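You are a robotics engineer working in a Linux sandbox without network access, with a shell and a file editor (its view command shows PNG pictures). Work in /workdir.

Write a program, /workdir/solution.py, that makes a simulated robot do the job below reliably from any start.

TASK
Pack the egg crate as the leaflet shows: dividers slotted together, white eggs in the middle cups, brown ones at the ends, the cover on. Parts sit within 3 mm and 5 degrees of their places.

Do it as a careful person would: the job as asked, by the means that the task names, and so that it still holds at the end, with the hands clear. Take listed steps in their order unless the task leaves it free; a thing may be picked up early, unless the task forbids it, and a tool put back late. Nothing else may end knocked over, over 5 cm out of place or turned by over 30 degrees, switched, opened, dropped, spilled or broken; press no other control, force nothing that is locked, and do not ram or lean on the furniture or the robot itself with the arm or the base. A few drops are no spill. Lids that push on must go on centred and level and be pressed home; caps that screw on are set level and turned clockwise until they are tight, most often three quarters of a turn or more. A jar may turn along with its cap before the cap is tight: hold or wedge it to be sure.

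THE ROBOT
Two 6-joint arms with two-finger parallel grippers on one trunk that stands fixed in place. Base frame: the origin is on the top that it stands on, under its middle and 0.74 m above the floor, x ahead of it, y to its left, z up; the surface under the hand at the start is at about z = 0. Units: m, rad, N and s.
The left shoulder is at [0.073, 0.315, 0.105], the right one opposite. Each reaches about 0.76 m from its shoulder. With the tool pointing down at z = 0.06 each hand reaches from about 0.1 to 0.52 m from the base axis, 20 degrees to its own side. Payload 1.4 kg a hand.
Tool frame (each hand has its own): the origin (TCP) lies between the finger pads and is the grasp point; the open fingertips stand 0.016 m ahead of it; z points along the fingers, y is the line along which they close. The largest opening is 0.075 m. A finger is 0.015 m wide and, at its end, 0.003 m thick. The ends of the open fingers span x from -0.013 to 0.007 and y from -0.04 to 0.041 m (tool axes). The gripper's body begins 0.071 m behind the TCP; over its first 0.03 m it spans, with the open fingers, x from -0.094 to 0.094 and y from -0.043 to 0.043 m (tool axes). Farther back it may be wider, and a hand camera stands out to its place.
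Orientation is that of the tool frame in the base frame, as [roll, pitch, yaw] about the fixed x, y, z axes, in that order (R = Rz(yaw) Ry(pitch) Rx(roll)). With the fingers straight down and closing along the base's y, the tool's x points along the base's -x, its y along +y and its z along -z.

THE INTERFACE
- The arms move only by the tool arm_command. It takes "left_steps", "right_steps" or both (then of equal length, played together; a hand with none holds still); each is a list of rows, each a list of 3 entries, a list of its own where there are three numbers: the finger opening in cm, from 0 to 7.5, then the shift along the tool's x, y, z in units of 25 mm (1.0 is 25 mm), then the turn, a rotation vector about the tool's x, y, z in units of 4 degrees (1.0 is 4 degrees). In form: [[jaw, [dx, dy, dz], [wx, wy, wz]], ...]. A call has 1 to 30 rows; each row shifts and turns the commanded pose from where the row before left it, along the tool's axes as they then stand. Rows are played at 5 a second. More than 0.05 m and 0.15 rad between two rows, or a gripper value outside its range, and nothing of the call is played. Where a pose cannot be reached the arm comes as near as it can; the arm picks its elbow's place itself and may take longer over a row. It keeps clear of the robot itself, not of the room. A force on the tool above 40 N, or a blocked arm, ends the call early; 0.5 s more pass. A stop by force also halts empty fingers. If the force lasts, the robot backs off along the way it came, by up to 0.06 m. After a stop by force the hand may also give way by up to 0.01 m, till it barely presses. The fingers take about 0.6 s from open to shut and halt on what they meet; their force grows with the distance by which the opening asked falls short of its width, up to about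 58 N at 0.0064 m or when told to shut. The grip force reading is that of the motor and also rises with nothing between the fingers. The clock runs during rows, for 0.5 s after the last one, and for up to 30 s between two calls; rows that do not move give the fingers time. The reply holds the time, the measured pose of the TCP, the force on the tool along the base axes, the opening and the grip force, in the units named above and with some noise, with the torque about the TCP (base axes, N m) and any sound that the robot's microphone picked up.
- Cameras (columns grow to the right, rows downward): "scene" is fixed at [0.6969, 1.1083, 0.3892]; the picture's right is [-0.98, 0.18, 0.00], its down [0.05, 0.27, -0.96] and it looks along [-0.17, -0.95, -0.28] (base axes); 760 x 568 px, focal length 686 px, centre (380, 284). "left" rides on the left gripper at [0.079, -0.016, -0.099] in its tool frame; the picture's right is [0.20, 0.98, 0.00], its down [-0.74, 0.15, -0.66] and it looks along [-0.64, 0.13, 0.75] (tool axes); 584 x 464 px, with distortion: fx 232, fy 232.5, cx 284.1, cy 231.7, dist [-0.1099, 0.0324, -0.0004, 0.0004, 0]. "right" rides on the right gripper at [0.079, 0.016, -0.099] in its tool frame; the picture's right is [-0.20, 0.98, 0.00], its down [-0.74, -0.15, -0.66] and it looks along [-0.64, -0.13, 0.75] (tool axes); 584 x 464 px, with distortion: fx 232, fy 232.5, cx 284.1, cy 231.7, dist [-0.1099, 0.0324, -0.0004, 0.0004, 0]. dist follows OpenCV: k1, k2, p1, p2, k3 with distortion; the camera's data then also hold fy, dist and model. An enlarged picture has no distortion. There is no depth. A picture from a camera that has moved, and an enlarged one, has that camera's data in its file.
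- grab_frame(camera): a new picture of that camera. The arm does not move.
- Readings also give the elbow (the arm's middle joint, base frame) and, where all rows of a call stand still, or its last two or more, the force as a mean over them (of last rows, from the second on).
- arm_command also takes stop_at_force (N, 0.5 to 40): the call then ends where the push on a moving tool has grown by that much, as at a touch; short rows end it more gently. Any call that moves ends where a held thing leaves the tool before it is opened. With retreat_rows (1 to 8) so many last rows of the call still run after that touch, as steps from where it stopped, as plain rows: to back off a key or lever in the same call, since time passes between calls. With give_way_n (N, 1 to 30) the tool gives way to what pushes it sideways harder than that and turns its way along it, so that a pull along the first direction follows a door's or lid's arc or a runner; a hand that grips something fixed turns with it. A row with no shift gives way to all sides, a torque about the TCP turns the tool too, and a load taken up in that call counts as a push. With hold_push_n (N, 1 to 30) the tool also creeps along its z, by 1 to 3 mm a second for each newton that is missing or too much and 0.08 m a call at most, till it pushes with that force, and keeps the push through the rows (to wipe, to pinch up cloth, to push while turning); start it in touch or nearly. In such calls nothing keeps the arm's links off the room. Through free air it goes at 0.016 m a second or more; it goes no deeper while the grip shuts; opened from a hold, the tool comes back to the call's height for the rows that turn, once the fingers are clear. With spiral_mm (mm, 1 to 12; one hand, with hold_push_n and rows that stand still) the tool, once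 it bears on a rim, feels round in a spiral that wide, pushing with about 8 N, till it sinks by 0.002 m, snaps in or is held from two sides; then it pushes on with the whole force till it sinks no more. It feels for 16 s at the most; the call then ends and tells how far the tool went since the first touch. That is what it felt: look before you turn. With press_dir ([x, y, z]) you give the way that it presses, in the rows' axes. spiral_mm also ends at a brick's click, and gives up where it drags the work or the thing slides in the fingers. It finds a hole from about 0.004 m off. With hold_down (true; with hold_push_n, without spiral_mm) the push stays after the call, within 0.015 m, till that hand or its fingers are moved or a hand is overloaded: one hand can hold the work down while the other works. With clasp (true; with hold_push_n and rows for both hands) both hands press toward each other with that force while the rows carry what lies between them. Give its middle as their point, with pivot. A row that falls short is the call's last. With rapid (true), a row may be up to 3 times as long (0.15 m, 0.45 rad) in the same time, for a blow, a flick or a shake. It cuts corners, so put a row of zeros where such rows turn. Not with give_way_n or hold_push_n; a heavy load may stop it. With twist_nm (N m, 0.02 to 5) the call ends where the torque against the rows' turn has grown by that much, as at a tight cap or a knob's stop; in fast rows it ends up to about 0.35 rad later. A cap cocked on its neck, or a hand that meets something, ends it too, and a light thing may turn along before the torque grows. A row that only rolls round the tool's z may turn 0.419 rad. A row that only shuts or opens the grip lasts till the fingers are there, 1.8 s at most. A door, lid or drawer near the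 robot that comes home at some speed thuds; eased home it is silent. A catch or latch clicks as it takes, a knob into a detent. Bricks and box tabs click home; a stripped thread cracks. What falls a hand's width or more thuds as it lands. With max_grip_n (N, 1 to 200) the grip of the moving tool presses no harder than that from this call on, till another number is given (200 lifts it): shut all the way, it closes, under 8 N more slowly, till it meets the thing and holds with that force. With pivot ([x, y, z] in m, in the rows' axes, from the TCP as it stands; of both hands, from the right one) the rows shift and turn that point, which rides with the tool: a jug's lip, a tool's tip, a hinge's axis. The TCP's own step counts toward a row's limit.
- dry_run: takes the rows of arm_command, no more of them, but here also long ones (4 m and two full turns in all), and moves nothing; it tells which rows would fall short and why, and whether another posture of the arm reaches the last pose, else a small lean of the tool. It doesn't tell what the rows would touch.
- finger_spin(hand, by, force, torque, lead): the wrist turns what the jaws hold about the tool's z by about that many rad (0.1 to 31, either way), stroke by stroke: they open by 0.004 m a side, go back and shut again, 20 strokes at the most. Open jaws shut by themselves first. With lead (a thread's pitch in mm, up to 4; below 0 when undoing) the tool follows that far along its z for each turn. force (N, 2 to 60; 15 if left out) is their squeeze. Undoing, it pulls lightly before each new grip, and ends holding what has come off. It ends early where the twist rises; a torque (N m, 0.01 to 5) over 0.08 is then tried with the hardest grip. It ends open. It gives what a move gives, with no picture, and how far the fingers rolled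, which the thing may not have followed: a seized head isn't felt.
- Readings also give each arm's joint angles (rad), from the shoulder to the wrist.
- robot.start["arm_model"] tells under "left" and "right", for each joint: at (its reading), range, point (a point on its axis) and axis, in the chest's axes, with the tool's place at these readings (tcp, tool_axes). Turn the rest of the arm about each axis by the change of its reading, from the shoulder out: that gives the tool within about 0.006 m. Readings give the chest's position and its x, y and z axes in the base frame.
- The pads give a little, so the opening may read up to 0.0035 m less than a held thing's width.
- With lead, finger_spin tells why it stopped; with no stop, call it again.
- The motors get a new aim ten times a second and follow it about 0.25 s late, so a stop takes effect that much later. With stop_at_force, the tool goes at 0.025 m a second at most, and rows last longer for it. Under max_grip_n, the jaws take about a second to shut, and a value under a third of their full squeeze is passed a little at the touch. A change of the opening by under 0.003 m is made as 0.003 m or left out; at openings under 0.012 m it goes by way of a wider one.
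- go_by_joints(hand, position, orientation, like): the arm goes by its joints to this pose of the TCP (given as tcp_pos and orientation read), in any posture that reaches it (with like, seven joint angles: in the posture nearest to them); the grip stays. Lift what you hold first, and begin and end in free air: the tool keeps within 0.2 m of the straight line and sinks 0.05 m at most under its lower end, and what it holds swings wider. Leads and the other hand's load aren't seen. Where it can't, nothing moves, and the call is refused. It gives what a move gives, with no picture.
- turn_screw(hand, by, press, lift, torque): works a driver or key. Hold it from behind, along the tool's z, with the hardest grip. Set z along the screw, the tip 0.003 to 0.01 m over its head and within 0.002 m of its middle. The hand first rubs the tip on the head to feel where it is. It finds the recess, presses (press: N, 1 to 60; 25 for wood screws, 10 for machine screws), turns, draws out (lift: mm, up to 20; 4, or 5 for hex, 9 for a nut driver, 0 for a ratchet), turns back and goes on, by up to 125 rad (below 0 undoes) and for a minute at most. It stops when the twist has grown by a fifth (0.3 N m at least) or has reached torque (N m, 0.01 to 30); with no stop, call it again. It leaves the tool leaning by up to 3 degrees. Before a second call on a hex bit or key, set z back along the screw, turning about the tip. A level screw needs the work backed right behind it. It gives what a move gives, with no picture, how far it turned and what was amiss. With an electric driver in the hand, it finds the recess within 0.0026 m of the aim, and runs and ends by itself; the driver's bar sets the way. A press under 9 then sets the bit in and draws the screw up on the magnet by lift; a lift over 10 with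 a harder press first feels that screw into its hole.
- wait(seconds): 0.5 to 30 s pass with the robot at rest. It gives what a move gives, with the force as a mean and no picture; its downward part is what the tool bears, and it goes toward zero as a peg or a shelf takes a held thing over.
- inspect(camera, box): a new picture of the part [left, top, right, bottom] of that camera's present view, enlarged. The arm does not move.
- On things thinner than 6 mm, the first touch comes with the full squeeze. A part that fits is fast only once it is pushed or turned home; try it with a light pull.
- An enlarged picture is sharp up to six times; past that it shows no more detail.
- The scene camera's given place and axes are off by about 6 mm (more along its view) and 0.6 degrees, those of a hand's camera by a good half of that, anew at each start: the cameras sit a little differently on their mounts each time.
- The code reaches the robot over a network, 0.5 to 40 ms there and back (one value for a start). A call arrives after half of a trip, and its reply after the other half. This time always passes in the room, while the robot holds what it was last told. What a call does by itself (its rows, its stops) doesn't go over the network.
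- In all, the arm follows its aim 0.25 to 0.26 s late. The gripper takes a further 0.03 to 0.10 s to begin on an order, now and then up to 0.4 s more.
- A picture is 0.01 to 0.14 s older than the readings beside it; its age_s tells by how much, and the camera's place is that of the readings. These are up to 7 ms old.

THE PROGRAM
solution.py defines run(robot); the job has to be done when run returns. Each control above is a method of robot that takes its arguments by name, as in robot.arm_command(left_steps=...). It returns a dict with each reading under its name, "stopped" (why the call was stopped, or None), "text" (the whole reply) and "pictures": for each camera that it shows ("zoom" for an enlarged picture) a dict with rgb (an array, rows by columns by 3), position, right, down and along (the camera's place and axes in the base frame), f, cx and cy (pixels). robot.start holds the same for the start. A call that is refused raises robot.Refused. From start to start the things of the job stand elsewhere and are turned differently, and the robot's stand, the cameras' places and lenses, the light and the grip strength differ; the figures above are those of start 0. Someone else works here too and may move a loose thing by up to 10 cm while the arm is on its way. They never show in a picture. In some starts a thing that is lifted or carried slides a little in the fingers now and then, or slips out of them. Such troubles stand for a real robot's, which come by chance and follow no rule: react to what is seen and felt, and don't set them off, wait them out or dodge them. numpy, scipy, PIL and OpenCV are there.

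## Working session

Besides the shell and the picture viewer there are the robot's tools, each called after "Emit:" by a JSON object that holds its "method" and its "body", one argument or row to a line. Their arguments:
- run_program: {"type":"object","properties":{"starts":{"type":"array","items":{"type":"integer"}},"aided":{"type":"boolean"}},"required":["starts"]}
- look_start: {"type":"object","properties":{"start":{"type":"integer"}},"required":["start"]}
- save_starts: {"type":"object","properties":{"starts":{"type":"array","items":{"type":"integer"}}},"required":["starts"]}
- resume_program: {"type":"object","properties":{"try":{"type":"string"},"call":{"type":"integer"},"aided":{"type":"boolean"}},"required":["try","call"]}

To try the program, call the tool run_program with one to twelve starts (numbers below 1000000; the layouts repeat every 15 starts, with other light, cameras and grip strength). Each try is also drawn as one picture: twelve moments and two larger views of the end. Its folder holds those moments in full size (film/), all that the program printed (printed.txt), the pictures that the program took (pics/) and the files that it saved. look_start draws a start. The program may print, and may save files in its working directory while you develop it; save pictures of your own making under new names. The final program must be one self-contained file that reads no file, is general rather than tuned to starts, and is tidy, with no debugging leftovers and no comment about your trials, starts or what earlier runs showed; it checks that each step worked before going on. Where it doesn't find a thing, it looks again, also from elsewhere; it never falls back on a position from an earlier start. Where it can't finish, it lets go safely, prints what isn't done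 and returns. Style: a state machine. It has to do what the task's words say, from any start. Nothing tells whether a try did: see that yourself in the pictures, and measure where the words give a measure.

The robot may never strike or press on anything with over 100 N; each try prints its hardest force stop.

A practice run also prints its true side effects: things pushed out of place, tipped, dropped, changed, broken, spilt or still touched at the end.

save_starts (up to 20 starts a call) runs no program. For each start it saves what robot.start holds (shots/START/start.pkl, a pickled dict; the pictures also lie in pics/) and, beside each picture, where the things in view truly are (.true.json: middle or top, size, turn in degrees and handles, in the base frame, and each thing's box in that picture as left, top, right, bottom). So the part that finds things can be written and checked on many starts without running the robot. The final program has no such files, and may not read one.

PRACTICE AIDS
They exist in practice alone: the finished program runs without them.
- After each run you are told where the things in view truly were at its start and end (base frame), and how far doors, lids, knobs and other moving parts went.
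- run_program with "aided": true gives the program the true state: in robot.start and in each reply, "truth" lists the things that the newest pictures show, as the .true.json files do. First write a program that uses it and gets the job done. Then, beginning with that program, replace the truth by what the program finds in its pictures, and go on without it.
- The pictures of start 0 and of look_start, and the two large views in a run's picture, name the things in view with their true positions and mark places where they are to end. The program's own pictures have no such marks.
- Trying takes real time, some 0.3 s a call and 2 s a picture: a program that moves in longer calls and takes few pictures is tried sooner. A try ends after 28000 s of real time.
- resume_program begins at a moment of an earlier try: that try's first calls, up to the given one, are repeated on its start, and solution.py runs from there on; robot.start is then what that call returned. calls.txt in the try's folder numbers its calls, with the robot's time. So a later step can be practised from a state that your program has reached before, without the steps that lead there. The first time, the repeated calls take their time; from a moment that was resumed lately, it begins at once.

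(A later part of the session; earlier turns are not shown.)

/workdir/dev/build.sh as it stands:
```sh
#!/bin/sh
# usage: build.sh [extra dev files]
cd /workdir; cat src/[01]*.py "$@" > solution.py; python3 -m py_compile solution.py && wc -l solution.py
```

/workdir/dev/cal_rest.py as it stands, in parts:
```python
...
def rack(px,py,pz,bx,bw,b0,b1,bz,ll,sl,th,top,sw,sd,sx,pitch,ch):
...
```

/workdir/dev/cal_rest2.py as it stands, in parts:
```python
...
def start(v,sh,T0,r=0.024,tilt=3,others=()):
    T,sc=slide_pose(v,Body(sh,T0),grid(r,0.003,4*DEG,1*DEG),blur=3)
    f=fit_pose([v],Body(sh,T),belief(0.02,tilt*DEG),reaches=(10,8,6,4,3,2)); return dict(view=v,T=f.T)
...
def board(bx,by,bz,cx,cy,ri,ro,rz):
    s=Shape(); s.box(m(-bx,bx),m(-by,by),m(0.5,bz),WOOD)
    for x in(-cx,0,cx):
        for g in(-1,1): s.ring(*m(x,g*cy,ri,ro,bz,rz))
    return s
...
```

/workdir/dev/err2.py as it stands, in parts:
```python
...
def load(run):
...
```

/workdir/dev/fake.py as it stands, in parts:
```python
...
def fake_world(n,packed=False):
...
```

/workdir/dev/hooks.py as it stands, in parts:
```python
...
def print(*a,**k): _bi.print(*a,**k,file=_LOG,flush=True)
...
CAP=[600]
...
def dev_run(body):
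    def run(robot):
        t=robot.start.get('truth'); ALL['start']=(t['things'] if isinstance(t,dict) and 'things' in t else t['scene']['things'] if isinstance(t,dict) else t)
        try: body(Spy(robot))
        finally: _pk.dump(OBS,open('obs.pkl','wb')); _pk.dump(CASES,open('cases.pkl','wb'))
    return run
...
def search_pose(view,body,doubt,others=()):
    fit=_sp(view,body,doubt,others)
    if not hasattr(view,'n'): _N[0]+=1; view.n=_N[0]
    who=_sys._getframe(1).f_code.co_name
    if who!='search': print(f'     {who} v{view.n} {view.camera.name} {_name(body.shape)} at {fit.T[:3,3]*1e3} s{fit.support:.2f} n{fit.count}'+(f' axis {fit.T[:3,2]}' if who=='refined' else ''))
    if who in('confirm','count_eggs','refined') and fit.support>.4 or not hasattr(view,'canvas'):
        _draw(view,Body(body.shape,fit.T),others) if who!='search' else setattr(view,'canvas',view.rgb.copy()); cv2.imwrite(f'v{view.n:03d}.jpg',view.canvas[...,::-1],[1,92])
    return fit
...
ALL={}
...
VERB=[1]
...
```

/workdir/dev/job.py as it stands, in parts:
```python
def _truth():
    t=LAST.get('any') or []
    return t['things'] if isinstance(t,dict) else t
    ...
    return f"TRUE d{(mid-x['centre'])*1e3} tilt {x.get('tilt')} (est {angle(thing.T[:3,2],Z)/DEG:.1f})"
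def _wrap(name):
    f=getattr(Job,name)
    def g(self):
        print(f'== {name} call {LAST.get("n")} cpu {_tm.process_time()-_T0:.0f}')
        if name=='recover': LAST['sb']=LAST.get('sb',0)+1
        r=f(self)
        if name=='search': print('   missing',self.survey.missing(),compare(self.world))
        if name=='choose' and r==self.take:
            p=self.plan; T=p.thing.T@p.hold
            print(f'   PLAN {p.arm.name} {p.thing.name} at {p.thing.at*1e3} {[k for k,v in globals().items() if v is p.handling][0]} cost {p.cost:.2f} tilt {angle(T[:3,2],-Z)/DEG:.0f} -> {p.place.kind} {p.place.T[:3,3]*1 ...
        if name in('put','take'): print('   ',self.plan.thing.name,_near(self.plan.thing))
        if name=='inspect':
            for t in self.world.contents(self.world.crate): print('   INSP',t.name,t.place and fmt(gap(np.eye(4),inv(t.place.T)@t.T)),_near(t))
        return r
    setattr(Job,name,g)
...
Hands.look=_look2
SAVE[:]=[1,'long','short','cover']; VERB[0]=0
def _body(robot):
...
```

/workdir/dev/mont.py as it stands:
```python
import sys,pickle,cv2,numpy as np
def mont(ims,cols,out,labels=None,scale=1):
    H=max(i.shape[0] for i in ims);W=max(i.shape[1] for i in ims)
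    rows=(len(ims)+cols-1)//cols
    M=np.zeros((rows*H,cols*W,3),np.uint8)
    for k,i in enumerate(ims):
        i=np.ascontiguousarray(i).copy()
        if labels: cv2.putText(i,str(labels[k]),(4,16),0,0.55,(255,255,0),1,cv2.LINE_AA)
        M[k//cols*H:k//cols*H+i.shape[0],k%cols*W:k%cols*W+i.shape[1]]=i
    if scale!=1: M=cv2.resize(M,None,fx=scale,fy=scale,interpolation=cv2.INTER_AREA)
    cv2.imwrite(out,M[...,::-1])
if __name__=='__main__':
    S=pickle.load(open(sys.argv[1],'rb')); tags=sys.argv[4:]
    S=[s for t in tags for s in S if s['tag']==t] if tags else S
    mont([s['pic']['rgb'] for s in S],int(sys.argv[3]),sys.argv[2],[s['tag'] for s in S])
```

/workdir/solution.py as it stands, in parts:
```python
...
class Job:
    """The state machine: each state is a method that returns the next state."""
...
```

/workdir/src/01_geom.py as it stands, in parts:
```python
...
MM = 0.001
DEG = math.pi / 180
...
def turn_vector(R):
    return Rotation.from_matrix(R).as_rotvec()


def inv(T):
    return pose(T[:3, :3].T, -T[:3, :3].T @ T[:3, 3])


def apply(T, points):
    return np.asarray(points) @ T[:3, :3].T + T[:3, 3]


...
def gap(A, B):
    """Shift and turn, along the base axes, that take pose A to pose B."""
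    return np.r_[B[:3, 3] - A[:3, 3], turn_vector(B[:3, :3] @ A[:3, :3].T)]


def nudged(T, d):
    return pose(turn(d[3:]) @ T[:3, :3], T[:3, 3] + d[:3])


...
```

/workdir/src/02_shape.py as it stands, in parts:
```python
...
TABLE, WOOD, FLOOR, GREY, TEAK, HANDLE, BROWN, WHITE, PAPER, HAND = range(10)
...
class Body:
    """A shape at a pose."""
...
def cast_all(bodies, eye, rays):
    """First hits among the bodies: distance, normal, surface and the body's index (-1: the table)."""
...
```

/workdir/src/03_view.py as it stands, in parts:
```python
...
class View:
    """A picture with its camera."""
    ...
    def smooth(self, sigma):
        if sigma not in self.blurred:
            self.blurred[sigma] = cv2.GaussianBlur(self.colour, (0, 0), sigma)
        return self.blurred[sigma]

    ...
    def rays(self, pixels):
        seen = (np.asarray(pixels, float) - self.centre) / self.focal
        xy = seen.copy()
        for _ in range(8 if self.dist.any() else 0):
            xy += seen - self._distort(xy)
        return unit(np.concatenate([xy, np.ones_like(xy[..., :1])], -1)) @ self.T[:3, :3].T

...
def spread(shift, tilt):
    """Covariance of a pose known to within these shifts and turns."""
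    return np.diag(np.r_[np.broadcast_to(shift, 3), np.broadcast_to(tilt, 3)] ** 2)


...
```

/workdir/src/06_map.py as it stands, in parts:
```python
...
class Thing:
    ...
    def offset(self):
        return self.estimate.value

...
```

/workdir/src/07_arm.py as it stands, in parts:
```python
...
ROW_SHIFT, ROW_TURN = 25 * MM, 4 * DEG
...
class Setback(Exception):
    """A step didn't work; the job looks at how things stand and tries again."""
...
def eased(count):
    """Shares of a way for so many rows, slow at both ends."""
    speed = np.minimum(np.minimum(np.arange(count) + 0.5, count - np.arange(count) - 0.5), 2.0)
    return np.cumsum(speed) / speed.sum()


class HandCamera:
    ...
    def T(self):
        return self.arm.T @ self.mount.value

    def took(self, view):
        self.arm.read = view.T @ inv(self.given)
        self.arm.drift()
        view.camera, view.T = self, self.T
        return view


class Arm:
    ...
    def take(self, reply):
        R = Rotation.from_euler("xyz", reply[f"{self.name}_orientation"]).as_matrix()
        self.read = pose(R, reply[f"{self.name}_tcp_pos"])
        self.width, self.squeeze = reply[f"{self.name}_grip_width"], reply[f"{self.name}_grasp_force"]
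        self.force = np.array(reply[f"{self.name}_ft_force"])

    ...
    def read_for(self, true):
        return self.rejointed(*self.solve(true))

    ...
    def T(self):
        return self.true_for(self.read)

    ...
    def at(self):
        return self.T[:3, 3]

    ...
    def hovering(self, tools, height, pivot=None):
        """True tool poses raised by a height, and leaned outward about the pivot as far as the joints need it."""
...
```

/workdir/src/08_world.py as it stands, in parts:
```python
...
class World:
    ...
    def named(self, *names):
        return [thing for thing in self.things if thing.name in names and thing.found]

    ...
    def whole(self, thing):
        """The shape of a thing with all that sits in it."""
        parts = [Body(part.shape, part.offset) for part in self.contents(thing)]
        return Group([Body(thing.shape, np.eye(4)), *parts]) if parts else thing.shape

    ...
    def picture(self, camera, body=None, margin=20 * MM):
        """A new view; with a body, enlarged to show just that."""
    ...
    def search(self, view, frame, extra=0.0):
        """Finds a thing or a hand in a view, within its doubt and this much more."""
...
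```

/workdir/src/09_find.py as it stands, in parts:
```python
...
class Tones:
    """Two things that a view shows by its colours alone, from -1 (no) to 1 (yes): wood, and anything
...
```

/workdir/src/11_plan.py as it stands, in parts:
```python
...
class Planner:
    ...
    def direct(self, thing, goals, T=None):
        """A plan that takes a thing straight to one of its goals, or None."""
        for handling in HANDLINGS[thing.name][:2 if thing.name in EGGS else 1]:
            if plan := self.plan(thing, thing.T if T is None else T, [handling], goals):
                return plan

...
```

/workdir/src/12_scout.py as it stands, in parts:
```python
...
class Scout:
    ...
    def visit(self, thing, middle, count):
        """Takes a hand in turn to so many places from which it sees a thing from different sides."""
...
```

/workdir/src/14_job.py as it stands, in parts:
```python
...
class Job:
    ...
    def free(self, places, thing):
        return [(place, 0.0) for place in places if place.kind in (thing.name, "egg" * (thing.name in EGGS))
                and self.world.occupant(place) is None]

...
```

```bash
cd /workdir; cat > dev/exp14.py <<'EOF'
VERB[0]=0; CAP[0]=900
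def _body(robot):
    job=Job(robot); w=job.world; job.search(); H=job.hands
    rng=np.random.default_rng(int(abs(w.crate.at[0])*1e6)); out=[]
    lift=H.lift
    def dropping(arm,height):
        if arm.load is None: return lift(arm,height)
        h=rng.uniform(30,55)*MM; goal=arm.hovering(arm.T,height)[0]; d=gap(arm.read,arm.read_for(goal)); start=arm.aim
        aims=[nudged(start,d*s) for s in eased(7)]; aims+=aims[-1:]*2; rows=[]
        for k,aim in enumerate(aims):
            s=inv(arm.aim)@aim; up=aim[2,3]-start[2,3]
            rows.append([(arm.width+12*MM)*100 if up>h else 0,(s[:3,3]/ROW_SHIFT).tolist(),(turn_vector(s[:3,:3])/ROW_TURN).tolist()]); arm.aim=aim
        arm.jaw=arm.width+12*MM
        r=robot.arm_command(**{arm.name+'_steps':rows}); arm.take(r); arm.aim=arm.read if r['stopped'] else arm.aim
        robot.wait(seconds=3); raise Setback(f'dropped {h*1e3:.0f}')
    H.lift=dropping
    for th in w.named('long','short')+[e for e in w.named('white','brown') if e.place]:
        holder,place=th.holder,th.place
        p=job.planner.direct(th,job.free(w.goals,th))
        if not p: continue
        try: H.take(p)
        except Setback as e: why=str(e)
        p.arm.load=None; th.found=False; th.holder=Table
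        v=w.picture(p.arm.camera); tv=_truth(); s=w.picture(w.scene); ts=_truth()
        out.append(dict(name=th.name,hand=v.picture,T=v.T,scene=s.picture,ST=s.T,truth=list(ts)+[x for x in tv if x not in ts],holder=holder.T,place=place.T))
        key={'long':'long div','short':'short div'}.get(th.name,th.name)
        xs=[x for x in out[-1]['truth'] if key in x['name']]
        prev=[x['centre'] for x in (out[-2]['truth'] if len(out)>1 else ALL['start']) if key in x['name']]
        moved=[x for x in xs if all(np.linalg.norm(np.subtract(x['centre'],c))>2.5*MM for c in prev)] or [min(xs,key=lambda x:np.linalg.norm(x['centre']-place.T[:3,3]))]
        for x in moved: _bi.print(th.name,why[-2:],'from',(place.offset[:2,3]*1e3).round(),'to',(apply(inv(holder.T),x['centre'])*1e3).round(),'tilt',x.get('tilt'))
        lift(p.arm,40*MM)
    views=[]
    for arm in job.scout.visit(w.board,w.board.at+Z*.03,2): v=w.picture(arm.camera); views.append((v.picture,v.T,_truth()))
    _pk.dump(dict(drops=out,views=views,board=w.board.T,rack=w.rack.T,crate=w.crate.T),open('drops.pkl','wb'))
run=dev_run(_body)
EOF
sh dev/build.sh dev/hooks.py dev/exp14.py
```

```text
2424 solution.py
```

Emit:
{"method": "run_program", "body": {
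  "starts": [0,1,2,4,7],
  "aided": true
}}

```text
start 0: the program crashed; ended at 31 s after 21 calls; force stops 0; side effects: none; picture: runs/035_start0/film.png
truly, at the start (base frame, m): egg crate middle [0.414, 0.224, 0.014], turned 123.0 degrees; long divider middle [0.619, 0.4, 0.019], turned -135.0 degrees; short divider middle [0.555, 0.463, 0.019], turned -135.0 degrees; short divider middle [0.587, 0.431, 0.019], turned -135.0 degrees; brown hen egg middle [0.247, -0.021, 0.038], turned -135.0 degrees; white hen egg middle [0.302, 0.035, 0.038], turned -135.0 degrees; brown hen egg middle [0.192, -0.076, 0.038], turned -135.0 degrees; brown hen egg middle [0.247, 0.09, 0.038], turned -135.0 degrees; white hen egg middle [0.136, -0.021, 0.038], turned -135.0 degrees; brown hen egg middle [0.192, 0.035, 0.038], turned -135.0 degrees; crate cover middle [0.762, 0.174, 0.047], turned -95.0 degrees; leaflet middle [0.516, -0.177, 0.133], turned -133.0 degrees
truly, at the end (base frame, m): egg crate middle [0.414, 0.224, 0.014], turned 123.0 degrees; long divider middle [0.637, 0.378, 0.006], turned -135.0 degrees; short divider middle [0.555, 0.463, 0.019], turned -135.0 degrees; short divider middle [0.587, 0.431, 0.019], turned -135.0 degrees; brown hen egg middle [0.247, -0.021, 0.038], turned -135.0 degrees; white hen egg middle [0.302, 0.035, 0.038], turned -135.0 degrees; brown hen egg middle [0.192, -0.076, 0.038], turned -135.0 degrees; brown hen egg middle [0.247, 0.09, 0.038], turned -135.0 degrees; white hen egg middle [0.136, -0.021, 0.038], turned -135.0 degrees; brown hen egg middle [0.192, 0.035, 0.038], turned -135.0 degrees; crate cover middle [0.762, 0.174, 0.047], turned -95.0 degrees; leaflet middle [0.516, -0.177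, 0.133], turned -133.0 degrees
Traceback (most recent call last):
  File "solution.py", line 2322, in run
    try: body(Spy(robot))
         ~~~~^^^^^^^^^^^^
  File "solution.py", line 2413, in _body
    v=w.picture(p.arm.camera); tv=_truth(); s=w.picture(w.scene); ts=_truth()
                                  ^^^^^^
NameError: name '_truth' is not defined

start 1: the program crashed; ended at 46 s after 25 calls; force stops 0; side effects: none; picture: runs/035_start1/film.png
truly, at the start (base frame, m): egg crate middle [0.403, 0.153, 0.014], turned -126.0 degrees; long divider middle [0.583, 0.435, 0.019], turned -135.0 degrees; short divider middle [0.52, 0.499, 0.019], turned -135.0 degrees; short divider middle [0.552, 0.467, 0.019], turned -135.0 degrees; brown hen egg middle [0.211, 0.015, 0.038], turned -135.0 degrees; white hen egg middle [0.267, 0.07, 0.038], turned -135.0 degrees; brown hen egg middle [0.156, -0.04, 0.038], turned -135.0 degrees; brown hen egg middle [0.211, 0.125, 0.038], turned -135.0 degrees; white hen egg middle [0.101, 0.015, 0.038], turned -135.0 degrees; brown hen egg middle [0.156, 0.07, 0.038], turned -135.0 degrees; crate cover middle [0.758, 0.305, 0.047], turned 93.0 degrees; leaflet middle [0.516, -0.074, 0.133], turned -126.0 degrees
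truly, at the end (base frame, m): egg crate middle [0.403, 0.153, 0.014], turned -126.0 degrees; long divider middle [0.57, 0.45, 0.013], turned -135.0 degrees; short divider middle [0.52, 0.499, 0.019], turned -135.0 degrees; short divider middle [0.552, 0.467, 0.019], turned -135.0 degrees; brown hen egg middle [0.211, 0.015, 0.038], turned -135.0 degrees; white hen egg middle [0.267, 0.07, 0.038], turned -135.0 degrees; brown hen egg middle [0.156, -0.04, 0.038], turned -135.0 degrees; brown hen egg middle [0.211, 0.125, 0.038], turned -135.0 degrees; white hen egg middle [0.101, 0.015, 0.038], turned -135.0 degrees; brown hen egg middle [0.156, 0.07, 0.038], turned -135.0 degrees; crate cover middle [0.765, 0.357, 0.047], turned 90.0 degrees; leaflet middle [0.516, -0.074, 0.133], turned -126.0 degrees
Traceback (most recent call last):
  File "solution.py", line 2322, in run
    try: body(Spy(robot))
         ~~~~^^^^^^^^^^^^
  File "solution.py", line 2413, in _body
    v=w.picture(p.arm.camera); tv=_truth(); s=w.picture(w.scene); ts=_truth()
                                  ^^^^^^
NameError: name '_truth' is not defined

start 2: the program crashed; ended at 26 s after 18 calls; force stops 0; side effects: none; picture: runs/035_start2/film.png
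truly, at the start (base frame, m): egg crate middle [0.405, 0.184, 0.014], turned -94.0 degrees; long divider middle [0.583, 0.364, 0.019], turned -135.0 degrees; short divider middle [0.52, 0.428, 0.019], turned -135.0 degrees; short divider middle [0.552, 0.396, 0.019], turned -135.0 degrees; brown hen egg middle [0.211, -0.056, 0.038], turned -135.0 degrees; white hen egg middle [0.267, -0.001, 0.038], turned -135.0 degrees; brown hen egg middle [0.156, -0.111, 0.038], turned -135.0 degrees; brown hen egg middle [0.211, 0.054, 0.038], turned -135.0 degrees; white hen egg middle [0.101, -0.056, 0.038], turned -135.0 degrees; brown hen egg middle [0.156, -0.001, 0.038], turned -135.0 degrees; crate cover middle [0.778, 0.288, 0.047], turned -179.0 degrees; leaflet middle [0.57, -0.136, 0.133], turned -134.0 degrees
truly, at the end (base frame, m): egg crate middle [0.405, 0.184, 0.014], turned -94.0 degrees; long divider middle [0.584, 0.365, 0.019], turned -135.0 degrees; short divider middle [0.52, 0.428, 0.019], turned -135.0 degrees; short divider middle [0.552, 0.396, 0.019], turned -135.0 degrees; brown hen egg middle [0.211, -0.056, 0.038], turned -135.0 degrees; white hen egg middle [0.267, -0.001, 0.038], turned -135.0 degrees; brown hen egg middle [0.156, -0.111, 0.038], turned -135.0 degrees; brown hen egg middle [0.211, 0.054, 0.038], turned -135.0 degrees; white hen egg middle [0.101, -0.056, 0.038], turned -135.0 degrees; brown hen egg middle [0.156, -0.001, 0.038], turned -135.0 degrees; crate cover middle [0.778, 0.288, 0.047], turned -179.0 degrees; leaflet middle [0.57, -0.136, 0.133], turned -134.0 degrees
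Traceback (most recent call last):
  File "solution.py", line 2322, in run
    try: body(Spy(robot))
         ~~~~^^^^^^^^^^^^
  File "solution.py", line 2413, in _body
    v=w.picture(p.arm.camera); tv=_truth(); s=w.picture(w.scene); ts=_truth()
                                  ^^^^^^
NameError: name '_truth' is not defined

start 4: the program crashed; ended at 47 s after 26 calls; force stops 0; side effects: none; picture: runs/035_start4/film.png
truly, at the start (base frame, m): egg crate middle [0.391, 0.246, 0.014], turned -112.0 degrees; long divider middle [0.583, 0.435, 0.019], turned -135.0 degrees; short divider middle [0.52, 0.499, 0.019], turned -135.0 degrees; short divider middle [0.552, 0.467, 0.019], turned -135.0 degrees; brown hen egg middle [0.211, 0.015, 0.038], turned -135.0 degrees; white hen egg middle [0.267, 0.07, 0.038], turned -135.0 degrees; brown hen egg middle [0.156, -0.04, 0.038], turned -135.0 degrees; brown hen egg middle [0.211, 0.125, 0.038], turned -135.0 degrees; white hen egg middle [0.101, 0.015, 0.038], turned -135.0 degrees; brown hen egg middle [0.156, 0.07, 0.038], turned -135.0 degrees; crate cover middle [0.747, 0.358, 0.047], turned -147.0 degrees; leaflet middle [0.499, -0.087, 0.133], turned -138.0 degrees
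truly, at the end (base frame, m): egg crate middle [0.391, 0.246, 0.014], turned -112.0 degrees; long divider middle [0.589, 0.426, 0.016], turned -135.0 degrees; short divider middle [0.52, 0.499, 0.019], turned -135.0 degrees; short divider middle [0.552, 0.467, 0.019], turned -135.0 degrees; brown hen egg middle [0.211, 0.015, 0.038], turned -135.0 degrees; white hen egg middle [0.267, 0.07, 0.038], turned -135.0 degrees; brown hen egg middle [0.156, -0.04, 0.038], turned -135.0 degrees; brown hen egg middle [0.211, 0.125, 0.038], turned -135.0 degrees; white hen egg middle [0.101, 0.015, 0.038], turned -135.0 degrees; brown hen egg middle [0.156, 0.07, 0.038], turned -135.0 degrees; crate cover middle [0.747, 0.358, 0.047], turned -147.0 degrees; leaflet middle [0.499, -0.087, 0.133], turned -138.0 degrees
Traceback (most recent call last):
  File "solution.py", line 2322, in run
    try: body(Spy(robot))
         ~~~~^^^^^^^^^^^^
  File "solution.py", line 2413, in _body
    v=w.picture(p.arm.camera); tv=_truth(); s=w.picture(w.scene); ts=_truth()
                                  ^^^^^^
NameError: name '_truth' is not defined

start 7: the program crashed; ended at 35 s after 21 calls; force stops 0; side effects: none; picture: runs/035_start7/film.png
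truly, at the start (base frame, m): egg crate middle [0.435, 0.182, 0.014], turned 41.0 degrees; long divider middle [0.583, 0.364, 0.019], turned -135.0 degrees; short divider middle [0.52, 0.428, 0.019], turned -135.0 degrees; short divider middle [0.552, 0.396, 0.019], turned -135.0 degrees; brown hen egg middle [0.211, -0.056, 0.038], turned -135.0 degrees; white hen egg middle [0.267, -0.001, 0.038], turned -135.0 degrees; brown hen egg middle [0.156, -0.111, 0.038], turned -135.0 degrees; brown hen egg middle [0.211, 0.054, 0.038], turned -135.0 degrees; white hen egg middle [0.101, -0.056, 0.038], turned -135.0 degrees; brown hen egg middle [0.156, -0.001, 0.038], turned -135.0 degrees; crate cover middle [0.774, 0.342, 0.047], turned 122.0 degrees; leaflet middle [0.524, -0.142, 0.133], turned -131.0 degrees
truly, at the end (base frame, m): egg crate middle [0.435, 0.182, 0.014], turned 41.0 degrees; long divider middle [0.583, 0.364, 0.019], turned -136.0 degrees; short divider middle [0.52, 0.428, 0.019], turned -135.0 degrees; short divider middle [0.552, 0.396, 0.019], turned -135.0 degrees; brown hen egg middle [0.211, -0.056, 0.038], turned -135.0 degrees; white hen egg middle [0.267, -0.001, 0.038], turned -135.0 degrees; brown hen egg middle [0.156, -0.111, 0.038], turned -135.0 degrees; brown hen egg middle [0.211, 0.054, 0.038], turned -135.0 degrees; white hen egg middle [0.101, -0.056, 0.038], turned -135.0 degrees; brown hen egg middle [0.156, -0.001, 0.038], turned -135.0 degrees; crate cover middle [0.774, 0.342, 0.047], turned 122.0 degrees; leaflet middle [0.524, -0.142, 0.133], turned -131.0 degrees
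Traceback (most recent call last):
  File "solution.py", line 2322, in run
    try: body(Spy(robot))
         ~~~~^^^^^^^^^^^^
  File "solution.py", line 2413, in _body
    v=w.picture(p.arm.camera); tv=_truth(); s=w.picture(w.scene); ts=_truth()
                                  ^^^^^^
NameError: name '_truth' is not defined
```

```bash
cd /workdir; grep -n "_truth()" dev/hooks.py dev/job.py | head -3; python3 - <<'EOF'
s=open('/workdir/dev/job.py').read()
i=s.index('SAVE[:]=[1,')
print(i, s[:60])
h=open('/workdir/dev/hooks.py').read()
print(h[-300:])
EOF
```

```text
dev/job.py:2:def _truth():
dev/job.py:8:    c=[x for x in _truth() if key in x['name']]
dev/job.py:42:        w=self.world; c=[x for x in _truth() if 'egg crate' in x['name']]
2898 
def _truth():
    t=LAST.get('any') or []
    return t['thi
0]} {len(aims)}r at {self.at*1e3} lag {fmt(gap(self.read,self.aim))} F{self.force} w{self.width*1e3:.1f} g{self.squeeze}')
Arm.play=_play2

_glance=Hands.glance
def _glance2(self,egg):
    a=angle(egg.T[:3,2],Z)/DEG; _glance(self,egg); print(f'   GLANCE {a:.1f} ->',_near(egg))
Hands.glance=_glance2
```

```bash
cd /workdir; python3 - <<'EOF'
s=open('/workdir/dev/job.py').read()
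i=s.index('def _wrap(name)')
open('/workdir/dev/hooks.py','a').write(s[:i]); open('/workdir/dev/job.py','w').write('\n'+s[i:])
e=open('/workdir/dev/exp14.py').read()
e=e.replace("run=dev_run(_body)","""def _safe(robot):
    try: _body(robot)
    except Exception:
        import traceback; _bi.print(traceback.format_exc()[-400:])
run=dev_run(_safe)""")
open('/workdir/dev/exp14.py','w').write(e)
EOF
sh dev/build.sh dev/hooks.py dev/exp14.py
```

```text
2439 solution.py
```

Emit:
{"method": "run_program", "body": {
  "starts": [0,2,4,7],
  "aided": true
}}

```text
start 0: the program ran to its end; ended at 162 s after 114 calls; force stops 0; side effects: none; picture: runs/036_start0/film.png
truly, at the start (base frame, m): egg crate middle [0.414, 0.224, 0.014], turned 123.0 degrees; long divider middle [0.619, 0.4, 0.019], turned -135.0 degrees; short divider middle [0.555, 0.463, 0.019], turned -135.0 degrees; short divider middle [0.587, 0.431, 0.019], turned -135.0 degrees; brown hen egg middle [0.247, -0.021, 0.038], turned -135.0 degrees; white hen egg middle [0.302, 0.035, 0.038], turned -135.0 degrees; brown hen egg middle [0.192, -0.076, 0.038], turned -135.0 degrees; brown hen egg middle [0.247, 0.09, 0.038], turned -135.0 degrees; white hen egg middle [0.136, -0.021, 0.038], turned -135.0 degrees; brown hen egg middle [0.192, 0.035, 0.038], turned -135.0 degrees; crate cover middle [0.762, 0.174, 0.047], turned -95.0 degrees; leaflet middle [0.516, -0.177, 0.133], turned -133.0 degrees
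truly, at the end (base frame, m): egg crate middle [0.414, 0.224, 0.014], turned 123.0 degrees; long divider middle [0.614, 0.405, 0.017], turned -138.0 degrees; short divider middle [0.556, 0.462, 0.019], turned -136.0 degrees; short divider middle [0.596, 0.418, 0.018], turned -132.0 degrees; brown hen egg middle [0.247, -0.021, 0.038], turned -135.0 degrees; white hen egg middle [0.303, 0.033, 0.038], turned -135.0 degrees; brown hen egg middle [0.192, -0.076, 0.038], turned -135.0 degrees; brown hen egg middle [0.251, 0.086, 0.039], turned -134.0 degrees; white hen egg middle [0.138, -0.025, 0.039], turned -149.0 degrees; brown hen egg middle [0.194, 0.033, 0.039], turned -134.0 degrees; crate cover middle [0.762, 0.174, 0.047], turned -95.0 degrees; leaflet middle [0.516, -0.177, 0.133], turned -133.0 degrees
long 43 from [ 0. 45.] to [-6. 44. 16.] tilt 90
short 41 from [0. 0.] to [-3. 20. 18.] tilt 83
short 33 from [  0. -45.] to [ -4. -40.  19.] tilt 9
brown 36 from [78. 39.] to [82. 27. 39.] tilt 53
white 33 from [ 78. -39.] to [ 81. -47.  38.] tilt 16
brown 31 from [ 0. 39.] to [ 4. 29. 39.] tilt 22
brown as from [  0. -39.] to [  3. -46.  38.] tilt 0
white 37 from [-78.  39.] to [-77.  28.  39.] tilt 38
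brown as from [-78. -39.] to [-74. -46.  38.] tilt 0

start 2: the program ran to its end; ended at 181 s after 120 calls; force stops 0; side effects: none; picture: runs/036_start2/film.png
truly, at the start (base frame, m): egg crate middle [0.405, 0.184, 0.014], turned -94.0 degrees; long divider middle [0.583, 0.364, 0.019], turned -135.0 degrees; short divider middle [0.52, 0.428, 0.019], turned -135.0 degrees; short divider middle [0.552, 0.396, 0.019], turned -135.0 degrees; brown hen egg middle [0.211, -0.056, 0.038], turned -135.0 degrees; white hen egg middle [0.267, -0.001, 0.038], turned -135.0 degrees; brown hen egg middle [0.156, -0.111, 0.038], turned -135.0 degrees; brown hen egg middle [0.211, 0.054, 0.038], turned -135.0 degrees; white hen egg middle [0.101, -0.056, 0.038], turned -135.0 degrees; brown hen egg middle [0.156, -0.001, 0.038], turned -135.0 degrees; crate cover middle [0.778, 0.288, 0.047], turned -179.0 degrees; leaflet middle [0.57, -0.136, 0.133], turned -134.0 degrees
truly, at the end (base frame, m): egg crate middle [0.405, 0.184, 0.014], turned -94.0 degrees; long divider middle [0.574, 0.383, 0.013], turned -136.0 degrees; short divider middle [0.538, 0.408, 0.013], turned -137.0 degrees; short divider middle [0.55, 0.395, 0.019], turned -134.0 degrees; brown hen egg middle [0.211, -0.056, 0.038], turned -135.0 degrees; white hen egg middle [0.268, -0.002, 0.038], turned -125.0 degrees; brown hen egg middle [0.156, -0.111, 0.038], turned -135.0 degrees; brown hen egg middle [0.212, 0.053, 0.038], turned -135.0 degrees; white hen egg middle [0.101, -0.061, 0.039], turned -154.0 degrees; brown hen egg middle [0.155, -0.003, 0.039], turned -133.0 degrees; crate cover middle [0.778, 0.288, 0.047], turned -179.0 degrees; leaflet middle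 [0.57, -0.136, 0.133], turned -134.0 degrees
long 49 from [ 0. 45.] to [-3. 18. 13.] tilt 112
short 30 from [0. 0.] to [ 4. -8. 19.] tilt 15
short 41 from [  0. -45.] to [  3. -26.  13.] tilt 112
brown 33 from [78. 39.] to [71. 47. 38.] tilt 12
white 36 from [ 78. -39.] to [ 71. -32.  38.] tilt 13
brown 40 from [ 0. 39.] to [-9. 48. 39.] tilt 22
brown as from [  0. -39.] to [ -7. -29.  38.] tilt 0
white 37 from [-78.  39.] to [-88.  46.  39.] tilt 61
brown as from [-78. -39.] to [-85. -29.  38.] tilt 0

start 4: the program ran to its end; ended at 180 s after 123 calls; force stops 0; side effects: none; picture: runs/036_start4/film.png
truly, at the start (base frame, m): egg crate middle [0.391, 0.246, 0.014], turned -112.0 degrees; long divider middle [0.583, 0.435, 0.019], turned -135.0 degrees; short divider middle [0.52, 0.499, 0.019], turned -135.0 degrees; short divider middle [0.552, 0.467, 0.019], turned -135.0 degrees; brown hen egg middle [0.211, 0.015, 0.038], turned -135.0 degrees; white hen egg middle [0.267, 0.07, 0.038], turned -135.0 degrees; brown hen egg middle [0.156, -0.04, 0.038], turned -135.0 degrees; brown hen egg middle [0.211, 0.125, 0.038], turned -135.0 degrees; white hen egg middle [0.101, 0.015, 0.038], turned -135.0 degrees; brown hen egg middle [0.156, 0.07, 0.038], turned -135.0 degrees; crate cover middle [0.747, 0.358, 0.047], turned -147.0 degrees; leaflet middle [0.499, -0.087, 0.133], turned -138.0 degrees
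truly, at the end (base frame, m): egg crate middle [0.391, 0.246, 0.014], turned -112.0 degrees; long divider middle [0.582, 0.434, 0.019], turned -135.0 degrees; short divider middle [0.522, 0.498, 0.019], turned -135.0 degrees; short divider middle [0.552, 0.467, 0.019], turned -135.0 degrees; brown hen egg middle [0.211, 0.015, 0.038], turned -135.0 degrees; white hen egg middle [0.267, 0.066, 0.039], turned -138.0 degrees; brown hen egg middle [0.156, -0.04, 0.038], turned -135.0 degrees; brown hen egg middle [0.214, 0.127, 0.039], turned -167.0 degrees; white hen egg middle [0.097, 0.015, 0.039], turned -111.0 degrees; brown hen egg middle [0.156, 0.065, 0.039], turned -156.0 degrees; crate cover middle [0.747, 0.358, 0.047], turned -147.0 degrees; leaflet middle [0.499, -0.087, 0.133], turned -138.0 degrees
long 30 from [ 0. 45.] to [-7. 51. 19.] tilt 0
short 48 from [0. 0.] to [-8.  7. 19.] tilt 0
short 37 from [  0. -45.] to [ -9. -36.  19.] tilt 15
brown 54 from [78. 39.] to [89. 29. 39.] tilt 23
white 43 from [ 78. -39.] to [ 84. -52.  39.] tilt 27
brown as from [  0. -39.] to [  8. -48.  38.] tilt 0
brown 48 from [ 0. 39.] to [ 4. 26. 39.] tilt 61
white 40 from [-78.  39.] to [-73.  32.  39.] tilt 63
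brown as from [-78. -39.] to [-70. -48.  38.] tilt 0

start 7: the program ran to its end; ended at 158 s after 109 calls; force stops 0; side effects: none; picture: runs/036_start7/film.png
truly, at the start (base frame, m): egg crate middle [0.435, 0.182, 0.014], turned 41.0 degrees; long divider middle [0.583, 0.364, 0.019], turned -135.0 degrees; short divider middle [0.52, 0.428, 0.019], turned -135.0 degrees; short divider middle [0.552, 0.396, 0.019], turned -135.0 degrees; brown hen egg middle [0.211, -0.056, 0.038], turned -135.0 degrees; white hen egg middle [0.267, -0.001, 0.038], turned -135.0 degrees; brown hen egg middle [0.156, -0.111, 0.038], turned -135.0 degrees; brown hen egg middle [0.211, 0.054, 0.038], turned -135.0 degrees; white hen egg middle [0.101, -0.056, 0.038], turned -135.0 degrees; brown hen egg middle [0.156, -0.001, 0.038], turned -135.0 degrees; crate cover middle [0.774, 0.342, 0.047], turned 122.0 degrees; leaflet middle [0.524, -0.142, 0.133], turned -131.0 degrees
truly, at the end (base frame, m): egg crate middle [0.435, 0.182, 0.014], turned 41.0 degrees; long divider middle [0.583, 0.364, 0.019], turned -135.0 degrees; short divider middle [0.519, 0.428, 0.019], turned -135.0 degrees; short divider middle [0.552, 0.396, 0.019], turned -135.0 degrees; brown hen egg middle [0.211, -0.056, 0.038], turned -135.0 degrees; white hen egg middle [0.294, -0.127, 0.021], turned -76.0 degrees; brown hen egg middle [0.156, -0.111, 0.038], turned -135.0 degrees; brown hen egg middle [0.187, 0.025, 0.034], turned 62.0 degrees; white hen egg middle [0.1, -0.055, 0.038], turned -129.0 degrees; brown hen egg middle [0.155, -0.002, 0.038], turned -131.0 degrees; crate cover middle [0.774, 0.342, 0.047], turned 122.0 degrees; leaflet middle [0.524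, -0.142, 0.133], turned -131.0 degrees
long 40 from [ 0. 45.] to [ 3. 48. 19.] tilt 0
short 55 from [0. 0.] to [ 2.  2. 19.] tilt 0
short 38 from [  0. -45.] to [  2. -44.  19.] tilt 0
white 30 from [-78.  39.] to [-81.  40.  38.] tilt 10
brown ne from [-78. -39.] to [-81. -39.  38.] tilt 0
brown 33 from [ 0. 39.] to [-5. 38. 38.] tilt 14
brown as from [  0. -39.] to [ -3. -40.  38.] tilt 0
brown 52 from [78. 39.] to [37. 35. 34.] tilt 129
white 52 from [ 78. -39.] to [   5. -148.   21.] tilt 84
```

```bash
cd /workdir; cat > /tmp/a.py <<'EOF'
exec(open('/workdir/dev/lib.py').read())
ims=[]
for s,ks in((7,(7,8)),(2,(7,)),(4,(6,)),(0,(3,))):
    D=pickle.load(open(f'/workdir/runs/036_start{s}/drops.pkl','rb'))
    for k in ks: ims.append(np.asarray(D['drops'][k]['hand']['rgb'])[:330,90:500])
D=pickle.load(open(f'/workdir/runs/036_start7/drops.pkl','rb')); ims.append(np.asarray(D['views'][0][0]['rgb'])[:330,90:500])
cv2.imwrite('/workdir/v/a.png',np.vstack([np.hstack(ims[:3]),np.hstack(ims[3:])])[...,::-1])
EOF
python3 /tmp/a.py
```

```text
(no output)
```

View /workdir/v/a.png

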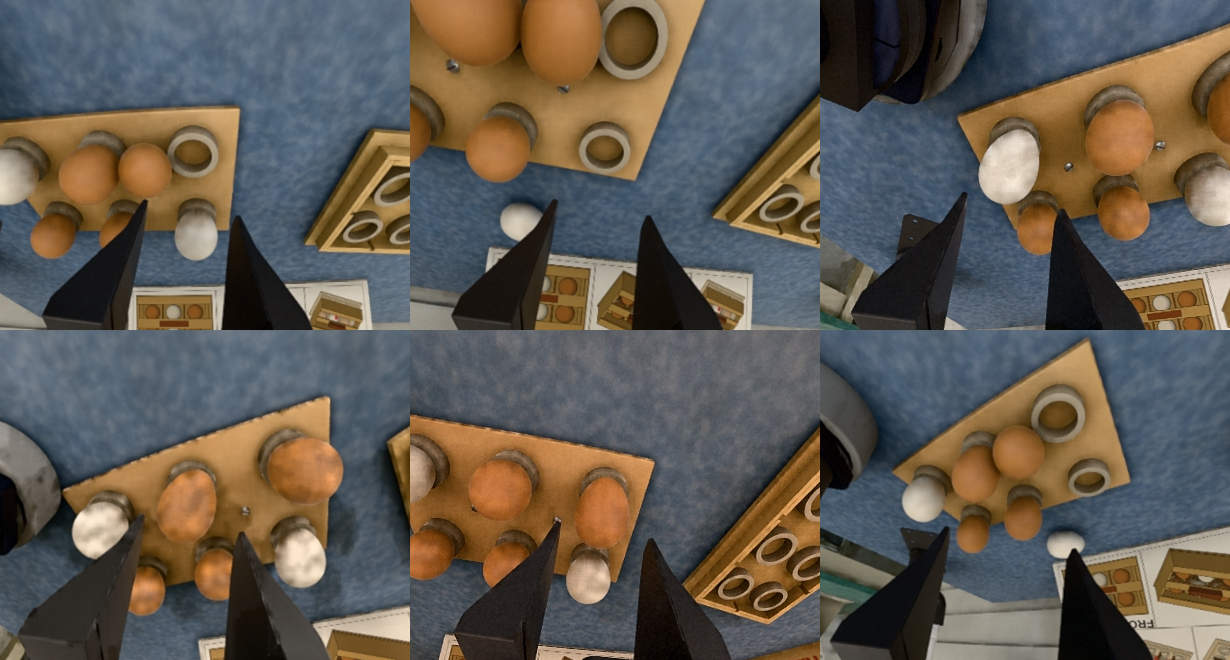

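```bash
cd /workdir; cat > /tmp/a.py <<'EOF'
exec(open('/workdir/dev/fake.py').read())
np.set_printoptions(precision=2,suppress=True,linewidth=170)
def stats(view,bodies,table):
    u,v=np.meshgrid(np.arange(view.width),np.arange(view.height)); 
    u,v=u[::2,::2],v[::2,::2]
    d,n,s,i=cast_all(bodies,view.eye,view.rays(np.c_[u.ravel(),v.ravel()])); s=s.reshape(u.shape); out=[]
    c=view.smooth(1.0)[::2,::2]-table
    for k in (WOOD,BROWN,WHITE):
        m=cv2.erode((s==k).astype(np.uint8),np.ones((5,5)))>0
        out.append(np.percentile(c[m],[20,50,80],axis=0) if m.sum()>10 else np.full((3,3),np.nan))
    return out
R=[]
for n in range(30):
    if n==20: continue
    try: w=fake_world(n)
    except Exception as e: continue
    for cam in (w.scene,w.arms[1].camera):
        v=cam.took(cam.whole) if cam is w.scene else cam.took(View(w.robot.start['pictures']['right']))
        f=search_pose(v,Body(w.whole(w.board),w.board.T),spread(12*MM,1.5*DEG),[])
        if f.support<.5: continue
        B=[Body(b.shape,f.T@b.T) for b in w.whole(w.board).bodies]
        o=stats(v,B,Tones(v,[]).table); R.append(o)
        if n%3==0: print(n,cam.name[:2],'wood',o[0][1],'rg80',o[0][2,1].round(2),'| brown',o[1][1],'rg20',o[1][0,1].round(2),'| white',o[2][1])
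R=np.array(R); print(len(R))
for k,nm in enumerate(('wood','brown','white')): print(nm,np.nanpercentile(R[:,k,1],[0,10,50,90,100],axis=0).T)
d=R[:,1,1]-R[:,0,1]; print('brown-wood',np.nanpercentile(d,[0,10,50,90,100],axis=0).T)
EOF
python3 /tmp/a.py
```

```text
0 sc wood [0.06 0.4  0.61] rg80 0.42 | brown [-0.1   0.54  0.74] rg20 0.5 | white [0.52 0.21 0.23]
0 ri wood [-0.09  0.37  0.58] rg80 0.39 | brown [-0.76  0.55  1.04] rg20 0.54 | white [nan nan nan]
3 sc wood [-0.11  0.44  0.71] rg80 0.45 | brown [0.15 0.5  0.54] rg20 0.46 | white [0.73 0.21 0.24]
6 sc wood [0.18 0.38 0.52] rg80 0.4 | brown [0.12 0.49 0.51] rg20 0.48 | white [0.6  0.2  0.23]
9 sc wood [-0.51  0.34  0.65] rg80 0.36 | brown [-0.22  0.43  0.57] rg20 0.35 | white [0.36 0.14 0.2 ]
12 sc wood [-0.12  0.4   0.55] rg80 0.41 | brown [0.17 0.46 0.47] rg20 0.43 | white [0.59 0.18 0.22]
15 sc wood [0.17 0.41 0.64] rg80 0.41 | brown [0.01 0.54 0.79] rg20 0.52 | white [0.66 0.21 0.24]
15 ri wood [-0.08  0.34  0.49] rg80 0.36 | brown [-0.99  0.36  0.81] rg20 0.34 | white [nan nan nan]
18 sc wood [-0.05  0.4   0.61] rg80 0.41 | brown [-0.05  0.5   0.62] rg20 0.47 | white [0.54 0.19 0.22]
21 sc wood [-0.11  0.46  0.77] rg80 0.49 | brown [0.07 0.55 0.72] rg20 0.52 | white [0.59 0.22 0.25]
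24 sc wood [-0.42  0.38  0.6 ] rg80 0.4 | brown [-0.02  0.46  0.52] rg20 0.43 | white [0.45 0.16 0.22]
27 sc wood [0.17 0.42 0.63] rg80 0.43 | brown [-0.05  0.56  0.79] rg20 0.54 | white [0.6  0.23 0.24]
33
wood [[-0.51 -0.2  -0.03  0.12  0.18]
 [ 0.34  0.37  0.4   0.45  0.47]
 [ 0.49  0.55  0.61  0.72  0.77]]
brown [[-0.99 -0.22  0.01  0.15  0.19]
 [ 0.36  0.44  0.51  0.55  0.57]
 [ 0.45  0.51  0.64  0.79  1.04]]
white [[-0.8   0.39  0.58  0.7   0.76]
 [ 0.14  0.17  0.2   0.23  0.25]
 [ 0.2   0.21  0.23  0.25  0.26]]
brown-wood [[-0.91 -0.26  0.02  0.26  0.39]
 [ 0.    0.06  0.11  0.14  0.17]
 [-0.21 -0.08  0.01  0.2   0.46]]
```

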